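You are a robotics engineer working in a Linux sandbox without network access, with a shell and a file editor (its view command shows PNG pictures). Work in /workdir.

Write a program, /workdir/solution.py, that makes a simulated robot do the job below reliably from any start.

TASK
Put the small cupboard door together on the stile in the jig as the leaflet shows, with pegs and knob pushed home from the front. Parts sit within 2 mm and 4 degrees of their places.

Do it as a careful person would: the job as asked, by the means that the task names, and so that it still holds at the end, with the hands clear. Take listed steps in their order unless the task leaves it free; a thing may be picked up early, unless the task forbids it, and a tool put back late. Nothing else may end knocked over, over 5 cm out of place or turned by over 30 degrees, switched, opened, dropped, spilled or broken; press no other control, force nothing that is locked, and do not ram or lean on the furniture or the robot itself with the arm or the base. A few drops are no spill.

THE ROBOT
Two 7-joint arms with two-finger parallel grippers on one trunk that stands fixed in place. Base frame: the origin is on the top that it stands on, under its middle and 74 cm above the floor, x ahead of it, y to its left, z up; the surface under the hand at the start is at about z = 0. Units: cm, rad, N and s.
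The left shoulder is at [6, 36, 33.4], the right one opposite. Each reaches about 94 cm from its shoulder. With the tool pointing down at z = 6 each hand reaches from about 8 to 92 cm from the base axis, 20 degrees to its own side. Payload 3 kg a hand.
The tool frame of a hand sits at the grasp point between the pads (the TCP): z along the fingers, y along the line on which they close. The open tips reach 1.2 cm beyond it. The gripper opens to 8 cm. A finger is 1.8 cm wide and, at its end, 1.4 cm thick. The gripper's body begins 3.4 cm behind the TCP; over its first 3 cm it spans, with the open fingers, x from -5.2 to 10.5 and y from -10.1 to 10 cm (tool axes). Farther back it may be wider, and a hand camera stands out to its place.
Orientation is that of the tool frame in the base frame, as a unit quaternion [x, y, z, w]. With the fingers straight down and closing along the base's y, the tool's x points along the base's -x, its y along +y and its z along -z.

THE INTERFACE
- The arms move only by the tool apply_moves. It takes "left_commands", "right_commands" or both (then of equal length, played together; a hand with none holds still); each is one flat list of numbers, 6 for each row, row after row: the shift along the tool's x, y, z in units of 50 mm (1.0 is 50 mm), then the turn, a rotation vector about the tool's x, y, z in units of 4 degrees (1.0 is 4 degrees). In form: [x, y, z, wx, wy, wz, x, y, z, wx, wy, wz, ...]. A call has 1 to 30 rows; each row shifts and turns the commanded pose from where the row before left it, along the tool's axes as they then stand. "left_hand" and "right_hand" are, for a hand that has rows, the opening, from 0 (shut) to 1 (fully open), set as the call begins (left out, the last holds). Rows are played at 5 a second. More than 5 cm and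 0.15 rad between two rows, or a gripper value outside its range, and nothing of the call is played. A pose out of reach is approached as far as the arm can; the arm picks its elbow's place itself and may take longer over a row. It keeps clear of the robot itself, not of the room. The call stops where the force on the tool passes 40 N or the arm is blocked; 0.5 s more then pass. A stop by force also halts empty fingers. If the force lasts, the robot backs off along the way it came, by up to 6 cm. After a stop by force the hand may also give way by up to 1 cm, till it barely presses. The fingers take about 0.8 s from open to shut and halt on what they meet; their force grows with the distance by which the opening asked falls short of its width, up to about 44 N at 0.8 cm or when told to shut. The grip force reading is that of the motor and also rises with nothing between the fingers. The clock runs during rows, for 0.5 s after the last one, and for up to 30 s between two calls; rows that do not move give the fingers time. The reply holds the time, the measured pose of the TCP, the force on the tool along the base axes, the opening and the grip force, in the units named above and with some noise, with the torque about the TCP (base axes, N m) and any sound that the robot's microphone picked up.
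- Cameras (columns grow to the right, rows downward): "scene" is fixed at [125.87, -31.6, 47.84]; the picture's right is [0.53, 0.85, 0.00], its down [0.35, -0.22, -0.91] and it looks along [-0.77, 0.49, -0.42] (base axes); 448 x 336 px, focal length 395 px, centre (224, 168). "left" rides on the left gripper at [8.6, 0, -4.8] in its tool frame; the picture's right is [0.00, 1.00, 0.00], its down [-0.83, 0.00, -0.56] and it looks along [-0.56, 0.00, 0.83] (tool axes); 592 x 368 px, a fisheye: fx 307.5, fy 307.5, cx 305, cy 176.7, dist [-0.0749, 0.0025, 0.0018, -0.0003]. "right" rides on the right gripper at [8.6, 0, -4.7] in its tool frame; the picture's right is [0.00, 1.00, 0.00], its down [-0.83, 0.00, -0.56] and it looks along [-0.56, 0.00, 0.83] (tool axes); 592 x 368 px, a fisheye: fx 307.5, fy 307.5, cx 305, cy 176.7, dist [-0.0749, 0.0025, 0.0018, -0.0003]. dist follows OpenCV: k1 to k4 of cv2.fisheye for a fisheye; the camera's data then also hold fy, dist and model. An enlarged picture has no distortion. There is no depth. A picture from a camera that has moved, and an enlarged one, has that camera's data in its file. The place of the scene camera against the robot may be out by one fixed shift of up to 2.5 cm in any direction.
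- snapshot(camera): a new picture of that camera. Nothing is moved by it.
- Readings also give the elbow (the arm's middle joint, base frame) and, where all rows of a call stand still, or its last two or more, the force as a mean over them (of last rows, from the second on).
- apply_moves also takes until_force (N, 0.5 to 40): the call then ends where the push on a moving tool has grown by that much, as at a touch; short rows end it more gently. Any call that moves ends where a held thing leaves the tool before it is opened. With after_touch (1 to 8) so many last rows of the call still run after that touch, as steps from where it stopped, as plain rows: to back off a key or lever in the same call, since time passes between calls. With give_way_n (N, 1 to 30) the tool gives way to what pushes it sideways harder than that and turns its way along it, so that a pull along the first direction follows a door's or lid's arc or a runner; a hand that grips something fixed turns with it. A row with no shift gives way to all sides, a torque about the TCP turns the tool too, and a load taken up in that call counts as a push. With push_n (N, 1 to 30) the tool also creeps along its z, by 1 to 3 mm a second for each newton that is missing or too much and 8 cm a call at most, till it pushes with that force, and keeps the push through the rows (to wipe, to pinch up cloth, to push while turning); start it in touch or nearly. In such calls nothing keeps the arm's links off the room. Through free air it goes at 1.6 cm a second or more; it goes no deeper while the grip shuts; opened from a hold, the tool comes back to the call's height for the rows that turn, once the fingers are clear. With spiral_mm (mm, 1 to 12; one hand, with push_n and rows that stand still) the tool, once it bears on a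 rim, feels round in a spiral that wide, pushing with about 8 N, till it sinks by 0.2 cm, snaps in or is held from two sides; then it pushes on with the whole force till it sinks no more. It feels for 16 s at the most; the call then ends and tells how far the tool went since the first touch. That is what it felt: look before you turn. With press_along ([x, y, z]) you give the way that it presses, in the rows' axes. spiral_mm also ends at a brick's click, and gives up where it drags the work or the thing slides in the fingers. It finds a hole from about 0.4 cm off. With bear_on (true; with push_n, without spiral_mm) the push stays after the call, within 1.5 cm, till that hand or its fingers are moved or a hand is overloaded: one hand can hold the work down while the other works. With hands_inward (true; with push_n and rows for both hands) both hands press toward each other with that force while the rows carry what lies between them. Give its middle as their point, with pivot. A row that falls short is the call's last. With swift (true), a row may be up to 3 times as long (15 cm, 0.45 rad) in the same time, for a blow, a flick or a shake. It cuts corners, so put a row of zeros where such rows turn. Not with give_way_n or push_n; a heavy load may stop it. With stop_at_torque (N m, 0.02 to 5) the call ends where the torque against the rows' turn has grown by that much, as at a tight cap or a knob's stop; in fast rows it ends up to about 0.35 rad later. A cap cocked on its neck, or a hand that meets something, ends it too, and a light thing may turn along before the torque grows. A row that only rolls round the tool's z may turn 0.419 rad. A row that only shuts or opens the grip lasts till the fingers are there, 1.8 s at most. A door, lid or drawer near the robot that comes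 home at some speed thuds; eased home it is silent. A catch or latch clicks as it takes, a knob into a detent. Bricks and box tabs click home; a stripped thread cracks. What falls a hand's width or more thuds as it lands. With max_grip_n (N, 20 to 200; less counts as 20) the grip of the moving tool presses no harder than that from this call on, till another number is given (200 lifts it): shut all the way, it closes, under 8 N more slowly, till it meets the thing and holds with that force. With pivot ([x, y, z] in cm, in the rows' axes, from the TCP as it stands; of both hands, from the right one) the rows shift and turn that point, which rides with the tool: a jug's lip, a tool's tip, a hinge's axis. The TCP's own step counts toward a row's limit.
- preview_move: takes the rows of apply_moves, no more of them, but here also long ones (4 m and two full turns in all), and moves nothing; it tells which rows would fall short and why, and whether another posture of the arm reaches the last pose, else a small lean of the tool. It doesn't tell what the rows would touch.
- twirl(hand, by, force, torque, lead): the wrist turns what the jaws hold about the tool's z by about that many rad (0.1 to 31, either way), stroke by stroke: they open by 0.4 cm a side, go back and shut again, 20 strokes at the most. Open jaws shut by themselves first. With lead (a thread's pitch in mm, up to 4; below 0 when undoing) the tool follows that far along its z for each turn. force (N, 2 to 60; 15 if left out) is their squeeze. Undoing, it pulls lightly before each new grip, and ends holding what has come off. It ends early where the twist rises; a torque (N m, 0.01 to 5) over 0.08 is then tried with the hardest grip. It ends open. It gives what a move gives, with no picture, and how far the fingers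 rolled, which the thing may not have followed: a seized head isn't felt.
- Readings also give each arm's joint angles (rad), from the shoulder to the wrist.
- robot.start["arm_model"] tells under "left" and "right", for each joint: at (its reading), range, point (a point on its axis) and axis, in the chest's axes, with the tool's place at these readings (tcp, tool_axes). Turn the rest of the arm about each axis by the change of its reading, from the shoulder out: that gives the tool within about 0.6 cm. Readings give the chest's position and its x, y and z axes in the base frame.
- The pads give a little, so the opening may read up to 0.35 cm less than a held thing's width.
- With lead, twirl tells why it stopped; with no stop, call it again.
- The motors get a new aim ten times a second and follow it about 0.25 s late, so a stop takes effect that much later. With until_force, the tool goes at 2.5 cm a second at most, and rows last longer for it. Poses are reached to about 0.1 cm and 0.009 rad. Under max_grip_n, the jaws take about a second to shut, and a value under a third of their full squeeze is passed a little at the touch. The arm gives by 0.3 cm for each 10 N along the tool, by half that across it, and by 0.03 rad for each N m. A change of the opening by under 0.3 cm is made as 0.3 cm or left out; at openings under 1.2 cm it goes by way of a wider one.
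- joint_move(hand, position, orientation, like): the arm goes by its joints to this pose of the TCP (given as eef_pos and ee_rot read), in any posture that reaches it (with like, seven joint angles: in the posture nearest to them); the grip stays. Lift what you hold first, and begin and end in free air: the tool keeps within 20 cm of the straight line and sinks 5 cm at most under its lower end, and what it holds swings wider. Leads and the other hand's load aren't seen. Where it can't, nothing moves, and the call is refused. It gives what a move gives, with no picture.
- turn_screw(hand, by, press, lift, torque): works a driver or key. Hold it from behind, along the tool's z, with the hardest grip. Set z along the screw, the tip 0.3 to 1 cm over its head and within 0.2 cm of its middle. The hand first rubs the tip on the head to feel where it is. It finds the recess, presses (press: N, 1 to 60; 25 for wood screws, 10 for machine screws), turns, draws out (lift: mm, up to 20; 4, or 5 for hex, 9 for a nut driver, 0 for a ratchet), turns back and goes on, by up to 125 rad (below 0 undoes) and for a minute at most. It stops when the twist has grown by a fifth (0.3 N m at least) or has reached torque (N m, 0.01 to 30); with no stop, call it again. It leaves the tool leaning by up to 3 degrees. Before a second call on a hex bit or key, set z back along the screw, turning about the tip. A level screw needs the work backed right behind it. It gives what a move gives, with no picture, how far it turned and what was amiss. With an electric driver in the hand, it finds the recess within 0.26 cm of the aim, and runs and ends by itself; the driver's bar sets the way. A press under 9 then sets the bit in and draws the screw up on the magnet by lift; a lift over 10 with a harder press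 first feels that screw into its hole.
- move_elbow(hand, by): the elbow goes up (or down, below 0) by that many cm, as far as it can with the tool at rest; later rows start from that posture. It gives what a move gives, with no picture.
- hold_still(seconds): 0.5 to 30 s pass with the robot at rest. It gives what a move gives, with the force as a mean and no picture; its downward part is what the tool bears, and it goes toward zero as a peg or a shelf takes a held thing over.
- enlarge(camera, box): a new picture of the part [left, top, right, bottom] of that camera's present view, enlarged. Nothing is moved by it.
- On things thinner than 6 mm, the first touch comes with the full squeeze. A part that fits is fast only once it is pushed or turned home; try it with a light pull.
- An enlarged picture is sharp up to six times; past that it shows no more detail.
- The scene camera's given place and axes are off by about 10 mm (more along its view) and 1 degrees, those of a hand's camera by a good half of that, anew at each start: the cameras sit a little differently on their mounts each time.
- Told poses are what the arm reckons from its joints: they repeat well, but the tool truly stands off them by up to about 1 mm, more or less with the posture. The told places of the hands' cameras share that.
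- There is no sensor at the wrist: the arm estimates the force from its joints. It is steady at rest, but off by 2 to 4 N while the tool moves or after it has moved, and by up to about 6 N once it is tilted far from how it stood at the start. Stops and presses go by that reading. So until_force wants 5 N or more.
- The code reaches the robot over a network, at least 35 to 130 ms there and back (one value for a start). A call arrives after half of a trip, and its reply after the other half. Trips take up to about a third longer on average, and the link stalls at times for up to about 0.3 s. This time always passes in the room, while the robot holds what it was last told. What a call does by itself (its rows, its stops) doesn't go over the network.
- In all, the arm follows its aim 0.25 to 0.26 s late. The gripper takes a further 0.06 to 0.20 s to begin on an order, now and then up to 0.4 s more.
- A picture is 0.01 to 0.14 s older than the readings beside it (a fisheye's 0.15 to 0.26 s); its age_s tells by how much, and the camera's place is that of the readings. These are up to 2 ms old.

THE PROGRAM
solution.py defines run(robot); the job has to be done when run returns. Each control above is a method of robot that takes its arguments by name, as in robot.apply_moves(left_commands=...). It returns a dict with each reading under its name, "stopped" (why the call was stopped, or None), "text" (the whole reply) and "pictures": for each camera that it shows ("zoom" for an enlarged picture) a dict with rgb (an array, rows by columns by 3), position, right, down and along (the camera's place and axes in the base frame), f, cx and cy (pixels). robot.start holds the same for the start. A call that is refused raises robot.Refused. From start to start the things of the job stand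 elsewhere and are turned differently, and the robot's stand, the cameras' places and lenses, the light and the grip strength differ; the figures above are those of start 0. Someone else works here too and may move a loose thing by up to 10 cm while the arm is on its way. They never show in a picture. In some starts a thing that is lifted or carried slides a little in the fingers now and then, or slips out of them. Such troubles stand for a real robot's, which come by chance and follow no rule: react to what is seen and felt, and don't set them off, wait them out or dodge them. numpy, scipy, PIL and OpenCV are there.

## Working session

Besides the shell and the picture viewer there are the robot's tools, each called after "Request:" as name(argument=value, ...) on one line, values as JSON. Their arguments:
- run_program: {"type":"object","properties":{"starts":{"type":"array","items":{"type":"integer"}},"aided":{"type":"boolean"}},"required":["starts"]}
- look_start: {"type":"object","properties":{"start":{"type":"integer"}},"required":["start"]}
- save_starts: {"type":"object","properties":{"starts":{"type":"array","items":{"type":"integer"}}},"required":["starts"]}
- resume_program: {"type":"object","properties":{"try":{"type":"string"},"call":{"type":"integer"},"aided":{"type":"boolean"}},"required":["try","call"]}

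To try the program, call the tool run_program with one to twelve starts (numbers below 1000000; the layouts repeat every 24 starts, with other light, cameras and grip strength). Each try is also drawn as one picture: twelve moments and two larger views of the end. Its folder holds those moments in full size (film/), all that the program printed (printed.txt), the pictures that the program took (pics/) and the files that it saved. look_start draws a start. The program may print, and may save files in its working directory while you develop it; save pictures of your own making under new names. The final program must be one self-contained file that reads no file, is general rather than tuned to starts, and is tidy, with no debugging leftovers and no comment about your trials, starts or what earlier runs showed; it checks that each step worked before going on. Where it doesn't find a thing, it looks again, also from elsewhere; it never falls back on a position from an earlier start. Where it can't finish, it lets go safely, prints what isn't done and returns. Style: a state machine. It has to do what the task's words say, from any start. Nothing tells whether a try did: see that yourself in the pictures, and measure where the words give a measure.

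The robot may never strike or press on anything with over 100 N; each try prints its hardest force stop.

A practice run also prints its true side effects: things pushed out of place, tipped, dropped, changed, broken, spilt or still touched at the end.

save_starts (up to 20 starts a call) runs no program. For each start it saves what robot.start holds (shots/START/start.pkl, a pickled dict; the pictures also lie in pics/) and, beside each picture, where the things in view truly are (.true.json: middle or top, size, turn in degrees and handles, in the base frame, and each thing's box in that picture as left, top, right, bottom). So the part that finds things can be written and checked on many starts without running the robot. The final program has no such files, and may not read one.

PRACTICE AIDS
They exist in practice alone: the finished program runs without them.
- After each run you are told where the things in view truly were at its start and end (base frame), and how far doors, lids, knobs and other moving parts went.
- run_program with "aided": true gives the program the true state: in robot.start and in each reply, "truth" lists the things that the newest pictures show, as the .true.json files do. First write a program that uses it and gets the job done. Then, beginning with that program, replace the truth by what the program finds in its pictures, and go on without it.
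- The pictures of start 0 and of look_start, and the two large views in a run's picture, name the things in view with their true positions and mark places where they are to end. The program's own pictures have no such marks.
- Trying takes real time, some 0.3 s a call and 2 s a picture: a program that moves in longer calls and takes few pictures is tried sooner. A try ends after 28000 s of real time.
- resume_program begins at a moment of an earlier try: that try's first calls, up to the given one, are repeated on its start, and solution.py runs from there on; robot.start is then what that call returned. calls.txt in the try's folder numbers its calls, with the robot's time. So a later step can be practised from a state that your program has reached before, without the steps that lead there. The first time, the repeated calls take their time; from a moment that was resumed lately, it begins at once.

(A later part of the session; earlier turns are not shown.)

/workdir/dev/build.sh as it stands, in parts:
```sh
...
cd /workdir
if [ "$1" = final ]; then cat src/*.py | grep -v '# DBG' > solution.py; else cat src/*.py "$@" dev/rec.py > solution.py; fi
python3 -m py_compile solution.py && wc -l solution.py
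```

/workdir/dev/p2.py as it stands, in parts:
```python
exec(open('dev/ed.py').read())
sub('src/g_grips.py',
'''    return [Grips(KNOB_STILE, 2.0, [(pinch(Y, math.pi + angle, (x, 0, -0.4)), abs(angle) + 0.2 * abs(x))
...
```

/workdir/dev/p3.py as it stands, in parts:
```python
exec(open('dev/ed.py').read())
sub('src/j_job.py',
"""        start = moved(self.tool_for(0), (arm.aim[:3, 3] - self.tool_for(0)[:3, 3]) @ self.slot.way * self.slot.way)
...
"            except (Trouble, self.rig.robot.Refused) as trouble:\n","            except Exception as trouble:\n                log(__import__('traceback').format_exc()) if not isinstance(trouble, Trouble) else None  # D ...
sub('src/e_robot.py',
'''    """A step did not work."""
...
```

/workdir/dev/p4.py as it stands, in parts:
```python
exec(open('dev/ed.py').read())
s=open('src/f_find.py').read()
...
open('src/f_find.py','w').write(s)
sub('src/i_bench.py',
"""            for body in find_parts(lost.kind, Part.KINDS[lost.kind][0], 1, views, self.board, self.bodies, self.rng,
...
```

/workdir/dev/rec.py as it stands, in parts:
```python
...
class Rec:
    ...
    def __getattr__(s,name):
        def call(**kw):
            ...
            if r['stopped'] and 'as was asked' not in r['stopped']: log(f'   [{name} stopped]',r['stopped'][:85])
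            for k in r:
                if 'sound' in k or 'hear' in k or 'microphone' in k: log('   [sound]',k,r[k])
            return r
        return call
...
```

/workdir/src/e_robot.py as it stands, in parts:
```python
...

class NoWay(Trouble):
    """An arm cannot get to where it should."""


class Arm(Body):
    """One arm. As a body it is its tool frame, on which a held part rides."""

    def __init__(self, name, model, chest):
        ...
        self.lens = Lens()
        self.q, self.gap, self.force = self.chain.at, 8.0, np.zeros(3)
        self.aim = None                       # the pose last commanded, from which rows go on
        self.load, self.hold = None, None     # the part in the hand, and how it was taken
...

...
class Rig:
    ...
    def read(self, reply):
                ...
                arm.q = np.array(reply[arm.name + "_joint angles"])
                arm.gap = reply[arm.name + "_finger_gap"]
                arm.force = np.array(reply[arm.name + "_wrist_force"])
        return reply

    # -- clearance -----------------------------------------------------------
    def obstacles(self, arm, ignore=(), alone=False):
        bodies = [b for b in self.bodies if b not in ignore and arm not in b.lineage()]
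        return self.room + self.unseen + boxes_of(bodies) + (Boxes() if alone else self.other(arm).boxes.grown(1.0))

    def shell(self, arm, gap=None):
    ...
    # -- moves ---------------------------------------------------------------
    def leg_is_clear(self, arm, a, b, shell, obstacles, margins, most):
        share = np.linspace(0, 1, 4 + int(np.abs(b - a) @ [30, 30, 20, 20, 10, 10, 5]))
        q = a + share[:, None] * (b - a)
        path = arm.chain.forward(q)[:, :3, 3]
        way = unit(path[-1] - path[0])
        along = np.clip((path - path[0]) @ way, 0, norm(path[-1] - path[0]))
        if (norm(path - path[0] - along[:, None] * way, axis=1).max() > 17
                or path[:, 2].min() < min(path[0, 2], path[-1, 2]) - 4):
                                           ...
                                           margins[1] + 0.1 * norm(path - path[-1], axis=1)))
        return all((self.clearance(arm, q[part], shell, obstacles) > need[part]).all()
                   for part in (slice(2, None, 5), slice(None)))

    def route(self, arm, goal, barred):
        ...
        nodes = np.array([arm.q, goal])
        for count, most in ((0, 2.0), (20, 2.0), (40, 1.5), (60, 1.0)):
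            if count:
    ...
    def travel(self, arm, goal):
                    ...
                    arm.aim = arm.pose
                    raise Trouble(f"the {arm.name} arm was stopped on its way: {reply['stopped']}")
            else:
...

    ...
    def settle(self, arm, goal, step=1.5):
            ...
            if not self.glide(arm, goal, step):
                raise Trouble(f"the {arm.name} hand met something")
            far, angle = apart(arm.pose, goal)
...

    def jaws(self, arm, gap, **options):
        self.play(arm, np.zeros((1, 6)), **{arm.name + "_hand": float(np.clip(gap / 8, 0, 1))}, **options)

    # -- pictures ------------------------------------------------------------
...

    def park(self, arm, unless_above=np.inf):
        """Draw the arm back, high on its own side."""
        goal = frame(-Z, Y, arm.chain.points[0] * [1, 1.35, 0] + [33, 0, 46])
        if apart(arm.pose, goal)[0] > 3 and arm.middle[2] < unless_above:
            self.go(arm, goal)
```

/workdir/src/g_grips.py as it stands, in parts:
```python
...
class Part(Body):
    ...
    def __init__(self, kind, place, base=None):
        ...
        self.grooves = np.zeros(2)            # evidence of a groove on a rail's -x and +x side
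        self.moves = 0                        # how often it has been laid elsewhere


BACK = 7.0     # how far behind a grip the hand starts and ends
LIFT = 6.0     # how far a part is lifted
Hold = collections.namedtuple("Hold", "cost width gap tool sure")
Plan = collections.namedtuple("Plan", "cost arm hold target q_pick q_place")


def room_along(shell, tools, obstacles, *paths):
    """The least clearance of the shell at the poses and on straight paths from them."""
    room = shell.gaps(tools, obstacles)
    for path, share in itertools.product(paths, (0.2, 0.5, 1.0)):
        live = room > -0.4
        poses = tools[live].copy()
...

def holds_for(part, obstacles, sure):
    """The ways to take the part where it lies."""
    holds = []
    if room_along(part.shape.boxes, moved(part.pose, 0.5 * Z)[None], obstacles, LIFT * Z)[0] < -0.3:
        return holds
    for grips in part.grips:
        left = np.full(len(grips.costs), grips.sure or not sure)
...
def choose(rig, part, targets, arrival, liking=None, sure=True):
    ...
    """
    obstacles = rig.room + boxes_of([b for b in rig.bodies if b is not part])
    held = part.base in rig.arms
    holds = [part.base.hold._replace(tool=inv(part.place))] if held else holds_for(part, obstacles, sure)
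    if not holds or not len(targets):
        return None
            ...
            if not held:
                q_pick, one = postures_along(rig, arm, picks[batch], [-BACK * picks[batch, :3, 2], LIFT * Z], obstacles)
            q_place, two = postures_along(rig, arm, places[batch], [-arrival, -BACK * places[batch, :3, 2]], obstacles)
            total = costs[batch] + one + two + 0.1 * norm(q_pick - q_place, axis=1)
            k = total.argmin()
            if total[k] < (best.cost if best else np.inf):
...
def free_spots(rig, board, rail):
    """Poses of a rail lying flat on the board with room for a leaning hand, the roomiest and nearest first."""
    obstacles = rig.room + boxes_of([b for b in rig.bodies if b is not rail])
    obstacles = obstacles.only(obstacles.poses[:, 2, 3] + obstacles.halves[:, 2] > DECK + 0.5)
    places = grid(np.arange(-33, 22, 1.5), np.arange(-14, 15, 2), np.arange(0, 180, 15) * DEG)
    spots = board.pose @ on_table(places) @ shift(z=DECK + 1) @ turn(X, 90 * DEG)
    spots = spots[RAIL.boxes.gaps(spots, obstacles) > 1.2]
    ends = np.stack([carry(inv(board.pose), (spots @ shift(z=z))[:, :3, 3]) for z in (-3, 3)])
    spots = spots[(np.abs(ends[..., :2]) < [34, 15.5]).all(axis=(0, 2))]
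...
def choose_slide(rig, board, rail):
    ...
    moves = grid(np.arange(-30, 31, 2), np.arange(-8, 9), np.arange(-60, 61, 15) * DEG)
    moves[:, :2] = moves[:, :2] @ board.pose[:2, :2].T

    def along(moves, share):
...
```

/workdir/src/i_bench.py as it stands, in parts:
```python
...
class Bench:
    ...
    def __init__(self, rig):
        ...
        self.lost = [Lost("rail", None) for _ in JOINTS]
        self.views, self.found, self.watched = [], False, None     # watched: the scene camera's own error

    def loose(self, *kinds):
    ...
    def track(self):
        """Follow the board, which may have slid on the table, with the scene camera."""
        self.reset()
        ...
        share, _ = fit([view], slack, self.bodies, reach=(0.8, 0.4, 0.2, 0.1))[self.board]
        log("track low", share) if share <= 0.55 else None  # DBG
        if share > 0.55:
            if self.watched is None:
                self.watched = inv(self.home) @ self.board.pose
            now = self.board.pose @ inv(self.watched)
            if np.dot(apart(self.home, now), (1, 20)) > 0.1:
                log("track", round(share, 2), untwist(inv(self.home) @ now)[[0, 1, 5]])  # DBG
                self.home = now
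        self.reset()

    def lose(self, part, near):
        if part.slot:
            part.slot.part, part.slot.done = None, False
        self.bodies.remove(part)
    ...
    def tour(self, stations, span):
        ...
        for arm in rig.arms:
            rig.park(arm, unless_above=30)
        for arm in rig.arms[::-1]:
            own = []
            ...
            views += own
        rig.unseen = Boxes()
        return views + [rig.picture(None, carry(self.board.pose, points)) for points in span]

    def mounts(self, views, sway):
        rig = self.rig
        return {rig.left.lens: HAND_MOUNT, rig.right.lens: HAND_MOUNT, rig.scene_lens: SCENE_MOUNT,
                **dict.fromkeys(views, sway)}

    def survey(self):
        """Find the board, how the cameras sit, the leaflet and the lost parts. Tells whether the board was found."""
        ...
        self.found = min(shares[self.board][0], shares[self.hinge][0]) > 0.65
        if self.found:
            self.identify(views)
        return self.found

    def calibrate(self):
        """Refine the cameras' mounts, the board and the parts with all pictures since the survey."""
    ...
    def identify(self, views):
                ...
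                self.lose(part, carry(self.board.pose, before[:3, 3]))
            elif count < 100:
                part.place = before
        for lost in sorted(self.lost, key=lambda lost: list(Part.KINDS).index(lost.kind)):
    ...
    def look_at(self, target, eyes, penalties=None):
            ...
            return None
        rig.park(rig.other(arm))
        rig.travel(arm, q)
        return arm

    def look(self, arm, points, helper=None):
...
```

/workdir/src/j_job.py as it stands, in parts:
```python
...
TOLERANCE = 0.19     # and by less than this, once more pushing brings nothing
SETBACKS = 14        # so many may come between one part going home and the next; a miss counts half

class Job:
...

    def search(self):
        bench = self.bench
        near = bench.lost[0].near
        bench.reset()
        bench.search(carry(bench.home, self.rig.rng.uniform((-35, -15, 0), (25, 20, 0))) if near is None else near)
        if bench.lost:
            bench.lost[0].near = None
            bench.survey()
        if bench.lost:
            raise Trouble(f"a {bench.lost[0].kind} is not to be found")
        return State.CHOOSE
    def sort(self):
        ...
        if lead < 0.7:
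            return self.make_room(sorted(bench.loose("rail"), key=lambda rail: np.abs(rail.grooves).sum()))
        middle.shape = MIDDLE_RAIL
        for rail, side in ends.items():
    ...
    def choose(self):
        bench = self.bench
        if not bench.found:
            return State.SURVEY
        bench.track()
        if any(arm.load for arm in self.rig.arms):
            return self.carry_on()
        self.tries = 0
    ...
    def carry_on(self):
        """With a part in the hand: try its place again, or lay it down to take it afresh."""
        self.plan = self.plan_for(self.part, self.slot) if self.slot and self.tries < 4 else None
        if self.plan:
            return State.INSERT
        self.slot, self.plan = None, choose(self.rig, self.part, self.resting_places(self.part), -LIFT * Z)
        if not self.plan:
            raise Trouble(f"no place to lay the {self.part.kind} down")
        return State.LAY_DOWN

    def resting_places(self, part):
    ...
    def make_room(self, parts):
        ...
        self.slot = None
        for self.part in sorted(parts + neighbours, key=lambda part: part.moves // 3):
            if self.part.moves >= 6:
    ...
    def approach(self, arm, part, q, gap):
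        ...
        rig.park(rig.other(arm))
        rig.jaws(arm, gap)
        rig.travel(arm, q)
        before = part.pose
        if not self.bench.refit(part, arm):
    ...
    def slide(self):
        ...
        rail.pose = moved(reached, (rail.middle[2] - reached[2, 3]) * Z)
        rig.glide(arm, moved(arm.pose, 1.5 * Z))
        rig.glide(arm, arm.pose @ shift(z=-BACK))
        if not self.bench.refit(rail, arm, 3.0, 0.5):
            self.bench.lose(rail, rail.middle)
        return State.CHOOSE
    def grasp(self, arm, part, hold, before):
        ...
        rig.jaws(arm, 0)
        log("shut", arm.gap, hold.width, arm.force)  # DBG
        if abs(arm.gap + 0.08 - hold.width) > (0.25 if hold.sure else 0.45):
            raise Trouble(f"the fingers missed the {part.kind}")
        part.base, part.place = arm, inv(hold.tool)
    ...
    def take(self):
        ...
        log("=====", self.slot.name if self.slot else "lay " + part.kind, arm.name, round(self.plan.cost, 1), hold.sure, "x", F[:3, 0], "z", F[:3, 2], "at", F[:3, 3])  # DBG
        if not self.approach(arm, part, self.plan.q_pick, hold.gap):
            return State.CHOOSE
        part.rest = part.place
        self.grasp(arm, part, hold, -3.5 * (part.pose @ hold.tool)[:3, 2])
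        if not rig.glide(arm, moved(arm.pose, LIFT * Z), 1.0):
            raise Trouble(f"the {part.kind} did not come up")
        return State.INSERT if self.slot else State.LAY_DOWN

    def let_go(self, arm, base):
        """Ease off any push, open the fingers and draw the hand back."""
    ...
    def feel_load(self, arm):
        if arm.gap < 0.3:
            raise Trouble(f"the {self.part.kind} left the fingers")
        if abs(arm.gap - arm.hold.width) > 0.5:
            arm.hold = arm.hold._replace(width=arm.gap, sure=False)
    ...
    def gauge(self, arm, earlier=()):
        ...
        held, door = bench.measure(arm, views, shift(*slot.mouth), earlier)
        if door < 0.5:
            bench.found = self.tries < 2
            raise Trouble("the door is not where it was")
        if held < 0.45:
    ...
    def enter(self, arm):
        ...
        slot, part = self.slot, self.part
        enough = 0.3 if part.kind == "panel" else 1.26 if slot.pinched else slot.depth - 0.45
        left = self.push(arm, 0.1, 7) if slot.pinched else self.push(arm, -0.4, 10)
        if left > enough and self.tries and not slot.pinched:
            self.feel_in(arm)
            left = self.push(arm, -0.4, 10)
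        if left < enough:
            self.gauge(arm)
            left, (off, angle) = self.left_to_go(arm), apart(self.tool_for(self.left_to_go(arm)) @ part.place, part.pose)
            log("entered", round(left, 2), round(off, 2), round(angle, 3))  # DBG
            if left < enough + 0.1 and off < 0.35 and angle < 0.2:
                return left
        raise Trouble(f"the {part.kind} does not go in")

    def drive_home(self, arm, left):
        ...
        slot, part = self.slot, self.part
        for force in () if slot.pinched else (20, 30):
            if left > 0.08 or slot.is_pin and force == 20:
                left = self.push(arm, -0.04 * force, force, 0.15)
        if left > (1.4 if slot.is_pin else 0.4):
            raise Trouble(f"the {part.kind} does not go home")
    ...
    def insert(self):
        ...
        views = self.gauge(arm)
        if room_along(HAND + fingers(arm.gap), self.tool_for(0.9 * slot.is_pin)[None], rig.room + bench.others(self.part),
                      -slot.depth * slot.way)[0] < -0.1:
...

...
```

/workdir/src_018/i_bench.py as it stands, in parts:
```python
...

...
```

```bash
cd /workdir; export OMP_NUM_THREADS=1; cat > dev/t33.py <<'E'
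import pickle,glob,numpy as np
for d in sorted(glob.glob('/workdir/runs/019_start*')):
    f=open(d+'/rec.pkl','rb'); k=0; out=[]; heard=[]
    while True:
        try: n,kw,r=pickle.load(f)
        except EOFError: break
        if not isinstance(r,str):
            for h in ('left','right'):
                if kw.get(h+'_hand')==0: out.append(r[h+'_gripper_force'])
            if 'heard' in r.get('text',''): heard.append((k,r['text'].split('heard:')[1].split('\n')[0]))
            if d.endswith('start3') and k in (329,330,333): print(r['left_gripper_force'],r['left_finger_gap'],r['left_wrist_force'],r['left_eef_pos'],r['text'][-330:] if k==329 else '')
            if d.endswith('start3') and k==328: print(r['left_eef_pos'], r['left_finger_gap'])
        k+=1
    print(d[-7:],out,heard)
E
python3 dev/t33.py
```

```text
_start0 [44.3, 44.4, 44.0, 44.4, 43.6, 44.1] [(43, ' thud')]
_start1 [43.5, 44.3, 43.8, 44.1, 44.0, 44.3, 44.4, 44.1, 44.2, 44.1, 44.2, 43.8, 44.1, 43.5, 43.6] []
start10 [31.0, 31.4, 31.0, 31.3, 31.1] []
start11 [25.3, 24.7, 25.6, 24.8, 24.9, 25.3, 24.7, 25.1, 25.0, 25.1, 24.8, 25.0, 25.0, 25.2, 25.1] []
_start2 [43.0, 42.5, 42.7] []
[54.84, 15.19, 3.66] 4.05
23.7 1.98 [0.3, -0.4, 1.6] [54.83, 15.19, 3.67] out the tool's z of: [4.014, -3.142]
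chest position: [0.0, 0.0, 33.4]
chest axes: [[1.0, 0.0, 0.0], [0.0, 1.0, 0.0], [0.0, 0.0, 1.0]]
stops so far: 1, the hardest at 40 N
stopped in row 1 (left hand): the force on the tool passed its limit at 40 N (the readings are from after the stop); the commanded pose is now the measured one
0.0 1.98 [0.4, 0.2, -0.1] [54.82, 15.21, 9.69] 
0.2 1.98 [0.5, -0.2, 0.8] [43.46, 3.8, 24.69] 
_start3 [23.0, 22.7, 22.8, 23.3, 22.7, 23.2, 23.7, 23.1, 22.6, 23.3] []
_start4 [27.2, 27.2, 27.1, 26.7, 26.7, 26.9, 26.6, 21.1, 27.0, 26.9, 26.9, 27.0] []
_start5 [28.6, 28.0, 28.1, 27.8, 28.6, 27.7, 27.9, 28.2, 27.6, 27.9, 28.0, 27.8, 27.9, 28.6, 27.7] []
_start6 [31.0, 30.8, 30.9, 30.9, 31.3, 31.0, 31.1, 30.6, 30.9, 31.0, 31.3, 30.9, 30.6, 30.6, 31.6] []
_start7 [43.1, 42.3, 43.2, 42.8, 43.0, 42.9, 43.1, 43.1, 43.7] []
_start8 [31.0, 30.9, 30.9, 30.7, 30.6, 31.0, 31.2, 31.3, 30.7, 30.9, 30.7, 30.8, 30.7, 30.9, 31.1] []
_start9 [33.9, 33.9, 34.3, 34.0, 33.8, 33.7, 34.0, 34.6, 34.1, 34.7, 33.8, 33.7, 33.4, 34.3, 33.8] []
```

```bash
cd /workdir; cp -r src src_019; cat > /tmp/e1.py <<'E'
exec(open('dev/ed.py').read())
sub('src/e_robot.py',
'''class NoWay(Trouble):
    """An arm cannot get to where it should."""
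''','''class NoWay(Trouble):
    """An arm cannot get to where it should."""


class Knock(Trouble):
    """An arm met something in what should have been free air."""
''',
'''        self.q, self.gap, self.force = self.chain.at, 8.0, np.zeros(3)
''','''        self.q, self.gap, self.squeeze = self.chain.at, 8.0, 0.0
''',
'''                arm.gap = reply[arm.name + "_finger_gap"]
                arm.force = np.array(reply[arm.name + "_wrist_force"])
''','''                arm.gap, arm.squeeze = reply[arm.name + "_finger_gap"], reply[arm.name + "_gripper_force"]
                arm.force = np.array(reply[arm.name + "_wrist_force"])  # DBG
''',
'''    def obstacles(self, arm, ignore=(), alone=False):
        bodies = [b for b in self.bodies if b not in ignore and arm not in b.lineage()]
        return self.room + self.unseen + boxes_of(bodies) + (Boxes() if alone else self.other(arm).boxes.grown(1.0))
''','''    def all_but(self, body):
        """The room and all that stands in it, but for the body and what rides on it."""
        return self.room + self.unseen + boxes_of([b for b in self.bodies if body not in b.lineage()])

    def obstacles(self, arm):
        return self.all_but(arm) + self.other(arm).boxes.grown(1.0)
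''',
'''    def leg_is_clear(self, arm, a, b, shell, obstacles, margins, most):
        share = np.linspace(0, 1, 4 + int(np.abs(b - a) @ [30, 30, 20, 20, 10, 10, 5]))
        q = a + share[:, None] * (b - a)
        path = arm.chain.forward(q)[:, :3, 3]
''','''    def leg_is_clear(self, arm, a, b, shell, obstacles, margins, most):
        """Tells whether a move is clear, be it straight in the joints or straight in space."""
        share = np.linspace(0, 1, 4 + int(np.abs(b - a) @ [30, 30, 20, 20, 10, 10, 5]))
        q = a + share[:, None] * (b - a)
        tools = arm.chain.forward(q)
        path = tools[:, :3, 3]
''',
'''        return all((self.clearance(arm, q[part], shell, obstacles) > need[part]).all()
                   for part in (slice(2, None, 5), slice(None)))
''','''        straight = tools[0] @ twist(np.outer(share, np.append(np.zeros(3), rotvec(inv(tools[0]) @ tools[-1]))))
        straight[:, :3, 3] = path[0] + np.outer(share, path[-1] - path[0])
        return all((self.clearance(arm, q[part], shell, obstacles) > need[part]).all()
                   and (shell.gaps(straight[part], obstacles) > need[part]).all()
                   for part in (slice(2, None, 5), slice(None)))
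''',
'((0, 2.0), (20, 2.0), (40, 1.5), (60, 1.0))','((0, 2.9), (20, 2.9), (30, 2.0), (40, 1.5), (60, 1.0))',
'raise Trouble(f"the {arm.name} arm was stopped on its way','raise Knock(f"the {arm.name} arm was stopped on its way',
'raise Trouble(f"the {arm.name} hand met something")','raise Knock(f"the {arm.name} hand met something")',
'''    def jaws(self, arm, gap, **options):
        self.play(arm, np.zeros((1, 6)), **{arm.name + "_hand": float(np.clip(gap / 8, 0, 1))}, **options)
''','''    def jaws(self, arm, gap):
        """Set the fingers' opening; a stop halts them, so they are told again."""
        for _ in range(3):
            if not self.play(arm, np.zeros((1, 6)), **{arm.name + "_hand": float(np.clip(gap / 8, 0, 1))})["stopped"]:
                return
''',
'''    def park(self, arm, unless_above=np.inf):
        """Draw the arm back, high on its own side."""
        goal = frame(-Z, Y, arm.chain.points[0] * [1, 1.35, 0] + [33, 0, 46])
        if apart(arm.pose, goal)[0] > 3 and arm.middle[2] < unless_above:
            self.go(arm, goal)
''','''    def park(self, arm, wide=False):
        """Draw the arm back, high on its own side; if wide, well out to that side."""
        shoulder = arm.chain.points[0]
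        goals = [frame(-Z, Y, shoulder * [1, out, 0] + [ahead, 0, 46]) for ahead, out in ((33, 1.35), (20, 1.85))[wide:]]
        if all(apart(arm.pose, goal)[0] > 3 for goal in goals):
            self.go(arm, goals[0])

    def bring(self, arm, q):
        """Get the other arm out of the way, and go to the posture."""
        other = self.other(arm)
        across = arm.balls(arm.chain.links(q))[0, :, 1] * np.sign(other.chain.points[0, 1])
        self.park(other, wide=bool(across.max() > 22))
        self.travel(arm, q)
''')
sub('src/g_grips.py',
'''        self.moves = 0                        # how often it has been laid elsewhere
''','''        self.moves = 0                        # how often it has been laid elsewhere
        self.failures = []                    # the arms and tool poses with which it could not be taken

    @property
    def bottom(self):
        """The height of its lowest corner."""
        boxes = self.boxes
        return (boxes.poses[:, 2, 3] - (np.abs(boxes.poses[:, 2, :3]) * boxes.halves).sum(axis=1)).min()

    def mistrust(self, arm, tools):
        """A cost for grips that are like those that failed."""
        return sum((used is arm) * (0.4 + 1.5 * (norm(tools[:, :3, :3] - tool[:3, :3], axis=(1, 2)) < 0.3))
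                   for used, tool in self.failures)
''',
'''def holds_for(part, obstacles, sure):
    """The ways to take the part where it lies."""
    holds = []
    if room_along(part.shape.boxes, moved(part.pose, 0.5 * Z)[None], obstacles, LIFT * Z)[0] < -0.3:
        return holds
''','''def holds_for(rig, part, sure):
    """The ways to take the part where it lies; none if another part lies on it."""
    holds, obstacles = [], rig.all_but(part)
    others = boxes_of([b for b in rig.bodies if isinstance(b, Part) and b is not part])
    if room_along(part.shape.boxes, moved(part.pose, 0.5 * Z)[None], others, LIFT * Z)[0] < -0.3:
        return holds
''',
'''    obstacles = rig.room + boxes_of([b for b in rig.bodies if b is not part])
    held = part.base in rig.arms
    holds = [part.base.hold._replace(tool=inv(part.place))] if held else holds_for(part, obstacles, sure)
''','''    obstacles, held = rig.all_but(part), part.base in rig.arms
    holds = [part.base.hold._replace(tool=inv(part.place))] if held else holds_for(rig, part, sure)
''',
'''            total = costs[batch] + one + two + 0.1 * norm(q_pick - q_place, axis=1)
''','''                one += part.mistrust(arm, inv(part.pose) @ picks[batch])
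            q_place, two = postures_along(rig, arm, places[batch], [-arrival, -BACK * places[batch, :3, 2]], obstacles)
            total = costs[batch] + one + two + 0.1 * norm(q_pick - q_place, axis=1)
''',
'''LIFT * Z], obstacles)
            q_place, two = postures_along(rig, arm, places[batch], [-arrival, -BACK * places[batch, :3, 2]], obstacles)
                one +=''','''LIFT * Z], obstacles)
                one +=''',
'''    obstacles = rig.room + boxes_of([b for b in rig.bodies if b is not rail])
    obstacles = obstacles.only(''','''    obstacles = rig.all_but(rail)
    obstacles = obstacles.only(''',
'''    spots = spots[RAIL.boxes.gaps(spots, obstacles) > 1.2]
''','''    spots = spots[(RAIL.boxes.gaps(spots, obstacles) > 1.2) & (norm(spots[:, :3, 3] - rail.middle, axis=1) > 3)]
''',
'''    obstacles = rig.room + boxes_of([b for b in rig.bodies if b is not rail])
    start, level = rail.pose, np.abs(rail.pose[2, :2]).argmax()
    if abs(start[2, level]) < 0.98:
''','''    obstacles, start, level = rig.all_but(rail), rail.pose, np.abs(rail.pose[2, :2]).argmax()
    if abs(start[2, level]) < 0.98 or rail.bottom > DECK + 0.6:
''',
'''    moves[:, :2] = moves[:, :2] @ board.pose[:2, :2].T
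''','''    moves = moves[norm(moves * [1, 1, 5], axis=1) > 1.9]
    moves[:, :2] = moves[:, :2] @ board.pose[:2, :2].T
''')
sub('src/i_bench.py',
'''        self.views, self.found, self.watched = [], False, None     # watched: the scene camera's own error
''','''        self.views, self.found = [], False
        self.watched, self.clearness = None, 0     # the scene camera's own error, and how well it shows the board
''',
'''        """Follow the board, which may have slid on the table, with the scene camera."""''',
'''        """Follow the board, which may creep on the table, with the scene camera. Tells whether it is still found."""''',
'''        log("track low", share) if share <= 0.55 else None  # DBG
        if share > 0.55:
            if self.watched is None:
                self.watched = inv(self.home) @ self.board.pose
            now = self.board.pose @ inv(self.watched)
            if np.dot(apart(self.home, now), (1, 20)) > 0.1:
                log("track", round(share, 2), untwist(inv(self.home) @ now)[[0, 1, 5]])  # DBG
                self.home = now
        self.reset()
''','''        if self.watched is None:
            self.watched, self.clearness = inv(self.home) @ self.board.pose, share
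        now = self.board.pose @ inv(self.watched)
        log("track", round(share, 2), round(self.clearness, 2), untwist(inv(self.home) @ now)[[0, 1, 5]])  # DBG
        if share < self.clearness - 0.18:
            self.found = False
        elif share > 0.55 and np.dot(apart(self.home, now), (1, 20)) > 0.1:
            self.home = now
        self.reset()
        return self.found
''',
'''            rig.park(arm, unless_above=30)
''','''            if arm.middle[2] < 30:
                rig.park(arm)
''',
'''        if self.found:
            self.identify(views)
''','''        if self.found:
            for slot in self.slots:
                slot.done = slot.done and (slot.is_pin or shares[slot.part][0] > 0.55)
            self.identify(views)
''',
'''            elif count < 100:
''','''            elif count < 100 or part.kind != "rail":
''',
'''        rig.park(rig.other(arm))
        rig.travel(arm, q)
        return arm
''','''        rig.bring(arm, q)
        return arm
''')
sub('src/j_job.py',
'''        bench = self.bench
        near = bench.lost[0].near
        bench.reset()
''','''        bench = self.bench
        near = bench.lost[0].near
        cover = next((rail for rail in bench.loose("rail") if rail.bottom > DECK + 1), None)
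        if cover and near is None:
            bench.lost[0].near = cover.middle
            self.rig.unseen = Boxes.span(both(10, cover.middle[0]), both(10, cover.middle[1]), (0, cover.bottom))
            return self.make_room([cover])
        bench.reset()
''',
'''    def search(self):
''','''    def search(self):
        """Look for what is lost. A rail that lies on something unknown is first taken off it."""
''',
'''            return self.make_room(sorted(bench.loose("rail"), key=lambda rail: np.abs(rail.grooves).sum()))
''','''            return self.make_room([min(bench.loose("rail"), key=lambda rail: np.abs(rail.grooves).sum() + rail.moves / 3)])
''',
'''        if not bench.found:
            return State.SURVEY
        bench.track()
''','''        if not (bench.found and bench.track()):
            return State.SURVEY
''',
'''        self.plan = self.plan_for(self.part, self.slot) if self.slot and self.tries < 4 else None
        if self.plan:
            return State.INSERT
        self.slot, self.plan = None, choose(self.rig, self.part, self.resting_places(self.part), -LIFT * Z)
        if not self.plan:
            raise Trouble(f"no place to lay the {self.part.kind} down")
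        return State.LAY_DOWN
''','''        again = self.slot and self.plan_for(self.part, self.slot)
        lay = None
        if not again or self.tries >= 4:
            lay = choose(self.rig, self.part, self.resting_places(self.part), -LIFT * Z)
        if not (again or lay):
            raise Trouble(f"no place to lay the {self.part.kind} down")
        self.slot, self.plan = (None, lay) if lay else (self.slot, again)
        return State.LAY_DOWN if lay else State.INSERT
''',
'part.moves // 3','part.moves // 2',
'''        rig.park(rig.other(arm))
        rig.jaws(arm, gap)
        rig.travel(arm, q)
        before''','''        rig.jaws(arm, gap)
        rig.bring(arm, q)
        before''',
'''        rig.glide(arm, moved(arm.pose, 1.5 * Z))
        rig.glide(arm, arm.pose @ shift(z=-BACK))
''','''        rig.glide(arm, moved(arm.pose, 1.5 * Z))
        arm.aim = arm.pose
        rig.glide(arm, arm.pose @ shift(z=-BACK))
''',
'''        log("shut", arm.gap, hold.width, arm.force)  # DBG
        if abs(arm.gap + 0.08 - hold.width) > (0.25 if hold.sure else 0.45):
''','''        log("shut", arm.gap, hold.width, arm.force, arm.squeeze)  # DBG
        if abs(arm.gap + 0.08 - hold.width) > (0.25 if hold.sure else 0.45) or arm.squeeze < HOLDING:
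''',
'''SETBACKS = 14 ''','''HOLDING = 8          # the least squeeze (N) of fingers that hold something
SETBACKS = 14 ''',
'''        if not self.approach(arm, part, self.plan.q_pick, hold.gap):
            return State.CHOOSE
        part.rest = part.place
        self.grasp(arm, part, hold, -3.5 * (part.pose @ hold.tool)[:3, 2])
''','''        try:
            if not self.approach(arm, part, self.plan.q_pick, hold.gap):
                return State.CHOOSE
            part.rest = part.place
            self.grasp(arm, part, hold, -3.5 * (part.pose @ hold.tool)[:3, 2])
        except Trouble:
            part.failures.append((arm, hold.tool))
            raise
''',
'''        rig.park(rig.other(arm))
        rig.travel(arm, self.plan.q_place)
        self.feel_load(arm)
        target''','''        rig.bring(arm, self.plan.q_place)
        self.feel_load(arm)
        target''',
'''        if arm.gap < 0.3:
            raise Trouble(f"the {self.part.kind} left the fingers")
''','''        if arm.gap < 0.3 or arm.squeeze < HOLDING:
            raise Trouble(f"the {self.part.kind} left the fingers")
''',
'''        if door < 0.5:
            bench.found = self.tries < 2
''','''        if door < 0.6:
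            bench.found = self.tries < 1
''',
'''        enough = 0.3 if part.kind == "panel" else 1.26 if slot.pinched else slot.depth - 0.45
        left = self.push(arm, 0.1, 7) if slot.pinched else self.push(arm, -0.4, 10)
        if left > enough and self.tries and not slot.pinched:
            self.feel_in(arm)
            left = self.push(arm, -0.4, 10)
        if left < enough:
            self.gauge(arm)
            left, (off, angle) = self.left_to_go(arm), apart(self.tool_for(self.left_to_go(arm)) @ part.place, part.pose)
            log("entered", round(left, 2), round(off, 2), round(angle, 3))  # DBG
            if left < enough + 0.1 and off < 0.35 and angle < 0.2:
                return left
''','''        enough = 0.3 if part.kind == "panel" else 1.26 if slot.is_pin else slot.depth - 0.45
        aim, force = 0.8 if slot.is_pin else -0.4, 7 if slot.pinched else 10
        left = self.push(arm, aim, force)
        if left > enough and self.tries and not slot.pinched:
            self.feel_in(arm)
            left = self.push(arm, aim, force)
        if left < enough:
            held = part.place
            self.gauge(arm)
            left = self.left_to_go(arm)
            off, angle = apart(self.tool_for(left) @ part.place, part.pose)
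            log("entered", round(left, 2), round(off, 2), round(angle, 3))  # DBG
            part.place = held if slot.is_pin else part.place
            if left < enough + 0.15 and off < 1.0 and angle < 0.4:
                return left
''',
'''        for force in () if slot.pinched else (20, 30):
            if left > 0.08 or slot.is_pin and force == 20:
                left = self.push(arm, -0.04 * force, force, 0.15)
''','''        if slot.pinched:
            left = self.push(arm, 0.1, 7)
        for force in () if slot.pinched else (20, 30):
            if left > 0.08:
                left = self.push(arm, -0.04 * force, force, 0.15)
''',
'''            rig.park(rig.other(arm))
            rig.travel(arm, self.plan.q_place)
        bench.reset()''','''            rig.bring(arm, self.plan.q_place)
        bench.reset()''',
'''self.tool_for(0.9 * slot.is_pin)[None], rig.room + bench.others(self.part),
''','''self.tool_for(0.9 * slot.is_pin)[None], rig.all_but(self.part),
''',
'''        bench.track()
        out = bench.inspect(slot)
''','''        if not bench.track():
            return State.SURVEY
        out = bench.inspect(slot)
''',
'''        rig.park(rig.other(arm))
        rig.jaws(arm, hold.width + 0.9)
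        rig.travel(arm, self.plan.q_place)
''','''        rig.jaws(arm, hold.width + 0.9)
        rig.bring(arm, self.plan.q_place)
''',
'''        self.bench.track()
        ways =''','''        if not self.bench.track():
            return State.SURVEY
        ways =''',
'rig.obstacles(arm, alone=True)','rig.all_but(arm)',
'''        rig.park(rig.other(arm))
        rig.jaws(arm, width + 3.4)
        rig.travel(arm, q)
''','''        rig.jaws(arm, width + 3.4)
        rig.bring(arm, q)
''',
'''        rig.unseen = Boxes()
        rig.read(rig.robot.hold_still(seconds=1.0))
        for arm in rig.arms:
            part = arm.load
''','''        rig.unseen = Boxes()
        rig.read(rig.robot.hold_still(seconds=1.0))
        if isinstance(self.trouble, Knock):
            bench.found = False
        for arm in rig.arms:
            part = arm.load
            if part and arm.squeeze < HOLDING:
                rig.jaws(arm, 0)
''')
sub('dev/rec.py','''            for k in r:
                if 'sound' in k or 'hear' in k or 'microphone' in k: log('   [sound]',k,r[k])
''','''            if 'heard:' in r.get('text',''): log('   [sound]',r['text'].split('heard:')[1].split('\\n')[0])
''')
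E
python3 /tmp/e1.py && grep -n "park(\|holds_for\|obstacles(arm," src/*.py; cat dev/tl.sh; cat dev/t21.py | head -40
```

```text
src/e_robot.py:318:    def park(self, arm, wide=False):
src/e_robot.py:329:        self.park(other, wide=bool(across.max() > 22))
src/g_grips.py:126:def holds_for(rig, part, sure):
src/g_grips.py:153:    holds = [part.base.hold._replace(tool=inv(part.place))] if held else holds_for(rig, part, sure)
src/i_bench.py:109:                rig.park(arm)
src/i_bench.py:119:            rig.park(arm)
src/j_job.py:476:                    rig.park(arm)
src/j_job.py:496:                self.rig.park(arm)
#!/bin/sh
# troubles of a run, repeated lines folded
grep -E '!!!|^\[[0-9]+ t[0-9]+\] ---|stopped|spiral|sound|Traceback|missing|found|=====|refused' $1/log.txt | grep -v "RECOVER" | cut -c1-${2:-110} | awk '{k=$0; sub(/^\[[^]]*\] /,"",k); if(k!=p) print; p=k}'
import sys; A=sys.argv[1:]
exec(open('/workdir/dev/world.py').read())
def log(*a): pass
def put(arm,q): arm.q=q; arm.pose=arm.aim=arm.chain.forward(q)[0]
for s in map(int,A):
    job=world(s); b=job.bench; rig=job.rig; out=[]; t=time.process_time(); b.track=b.reset; Q={a:a.q for a in rig.arms}
    rig.travel=lambda arm,q:(rig.route(arm,q,[]),put(arm,q))
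    for n in range(20):
        try: st=job.choose()
        except Trouble as e: out.append('!!'+str(e)); break
        if st is State.CHECK: break
        p=job.plan; part=job.part
        if st is State.SLIDE: out.append(f'slide{p.cost:.0f}'); part.pose=p.target
        elif job.slot is None: out.append(f'lay{"" if p.hold.sure else "?"}{p.cost:.0f}'); part.pose=p.target
        else:
            slot,arm=job.slot,p.arm; put(arm,p.q_place); part.base=arm; part.place=inv(p.hold.tool); arm.load=part; arm.gap=p.hold.width
            put(arm,arm.chain.solve(moved(job.tool_for(slot.depth+2),b.hinge.pose[:3,:3]@slot.aside),arm.q)[0][0])
            w=[job.tool_for(a) for a in np.linspace(slot.depth+.6,0,4)]; h=b.post_helper(arm,slot,w+[w[-1]@shift(z=-BACK)])
            e=np.round((((h.pose@CAMERA_MOUNT)[:3,3]-slot.mouth)@b.hinge.pose[:3,:3])).astype(int) if h else 'NONE'
            out.append(f'{slot.name[:3]}{p.arm.name[0].upper()}{p.cost:.0f}{str(e).replace("  "," ")}'+(f'z{(w[0][:3,2]@b.hinge.pose[:3,:3]).round(1)}' if slot.is_pin and len(A)<3 else '')); arm.load=None; slot.part=part; slot.done=True; part.base=b.hinge; part.place=slot.nearest(inv(b.hinge.pose)@p.target)
            for a in rig.arms: put(a,Q[a])
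    print(s,' '.join(out),round(time.process_time()-t),flush=True)
```

```bash
cd /workdir; export OMP_NUM_THREADS=1; pkill -f t31.py; cat > dev/t33.py <<'E'
import pickle,glob,numpy as np
for d in sorted(glob.glob('/workdir/runs/019_start*')):
    f=open(d+'/rec.pkl','rb'); k=0; shut={}; lo=[]
    while True:
        try: n,kw,r=pickle.load(f)
        except EOFError: break
        if not isinstance(r,str):
            for h in ('left','right'):
                if h+'_hand' in kw: shut[h]=kw[h+'_hand']==0
                if shut.get(h) and h+'_gripper_force' in r: lo.append((r[h+'_gripper_force'],k))
        k+=1
    print(d[-7:],sorted(lo)[:3])
E
python3 dev/t33.py; dev/build.sh; sed -i 's/b.track=b.reset;/b.track=lambda:(b.reset(),True)[1];/' dev/t21.py; (python3 dev/t21.py 2 4 10 14 > dev/o0.txt 2>&1 &) ; python3 dev/t21.py 17 21 20 12 2>&1; sleep 20; cat dev/o0.txt
```

```text
_start0 [(43.3, 87), (43.5, 133), (43.6, 166)]
_start1 [(43.3, 63), (43.3, 255), (43.4, 268)]
start10 [(21.6, 184), (22.3, 183), (30.2, 112)]
start11 [(24.0, 247), (24.3, 125), (24.3, 166)]
_start2 [(42.3, 98), (42.5, 96), (42.5, 107)]
_start3 [(0.0, 330), (0.0, 331), (0.0, 341)]
_start4 [(20.8, 386), (21.1, 385), (26.1, 717)]
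_start5 [(27.0, 63), (27.3, 125), (27.3, 197)]
_start6 [(30.3, 220), (30.3, 529), (30.4, 91)]
_start7 [(42.2, 446), (42.3, 119), (42.3, 216)]
_start8 [(30.2, 231), (30.3, 101), (30.4, 146)]
_start9 [(33.4, 479), (33.4, 495), (33.5, 71)]
2615 solution.py
17 lay?4 slide1 midR3[ 23 -13  3] endR3[ 28 -16 12] endR2[ 19 -19  3] panR0[ 13 -23  3] panR0[ 13 -23  3] knoL0[-13 23 11] pegL2[-13 -1 15] pegL2NONE pegL2[-9 -1 11] pegR1[24 -7 2] knoR1[22 -7 8] 63
21 slide-2 lay1 midR1[ 13 -13  8] endR1[ 14 -14  3] endR2[ 24 -24  4] panR0[ 22 -13 10] panR0[ 19 -19  3] knoL0[-20 20  3] pegL2[-13 -1 15] pegL2[15 3 11] pegR2[24 -7 2] pegR1[24 -7 2] knoR1[25 -1 2] 66
20 slide1 slide1 midL3[-17 10  3] endL2[-26  7  3] endL4[-9 16 8] panR0[ 0 -27  3] panR1[ 5 -19  3] knoL0[-13 23 11] pegL2[-13 -1 15] pegL2NONE pegL1[-23 -1  8] pegL2[-23 -1  8] knoL1[-25 -1  2] 48
12 midL2[-14 14  3] endL2[-17 10  3] endL4[-28 16 12] panR0[ 13 -23  3] panR0[ 5 -19  3] knoL0[-14 25  3] pegL2[-13 -1 15] pegL2[15 3 11] pegR2[24 -7 2] pegR1[24 -7 2] knoR1[25 -1 2] 36
2 midL6[-17 10  3] endL3[-17 10  3] endL2[-9 16 8] panR0[ 13 -13  8] panR1[16 -9 8] knoL0[-20 20  3] pegL2[-18 -1  7] pegL2NONE pegL1[-25 -1  2] pegL2[-15  3 19] knoL1[-25 -1  2] 31
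4 lay2 slide0 midR3[ 17 -10  3] endL2[-14 14  3] endL4[-19  5  3] panR0[ 17 -10  3] panR1[16 -9 8] knoL0[-23 13 11] pegL2[-18 -1  7] pegL2NONE pegL1[-25 -1  2] pegL2NONE knoL1[-25 -1  2] 53
10 midR3[ 24 -24  4] endR2[ 24 -24  4] endR5[ 17 -10  3] panR0[ 13 -23  3] panR0[ 13 -23  3] knoL0[-13 23 11] pegL2[-20 -1 14] pegL2NONE pegR2[24 -7 2] pegR1[24 -7 2] knoR1[25 -1 2] 47
14 midL3[-17 10  3] slide2 endR2[26 -7 3] endR3[ 24 -24  4] panR0[ 5 -19  3] panR0[ 7 -26  3] knoL0[-13 23 11] pegL2[-13 -1 15] pegL2NONE pegR1[24 -7 2] pegR1[24 -7 2] knoR1[24 -7 2] 38
```

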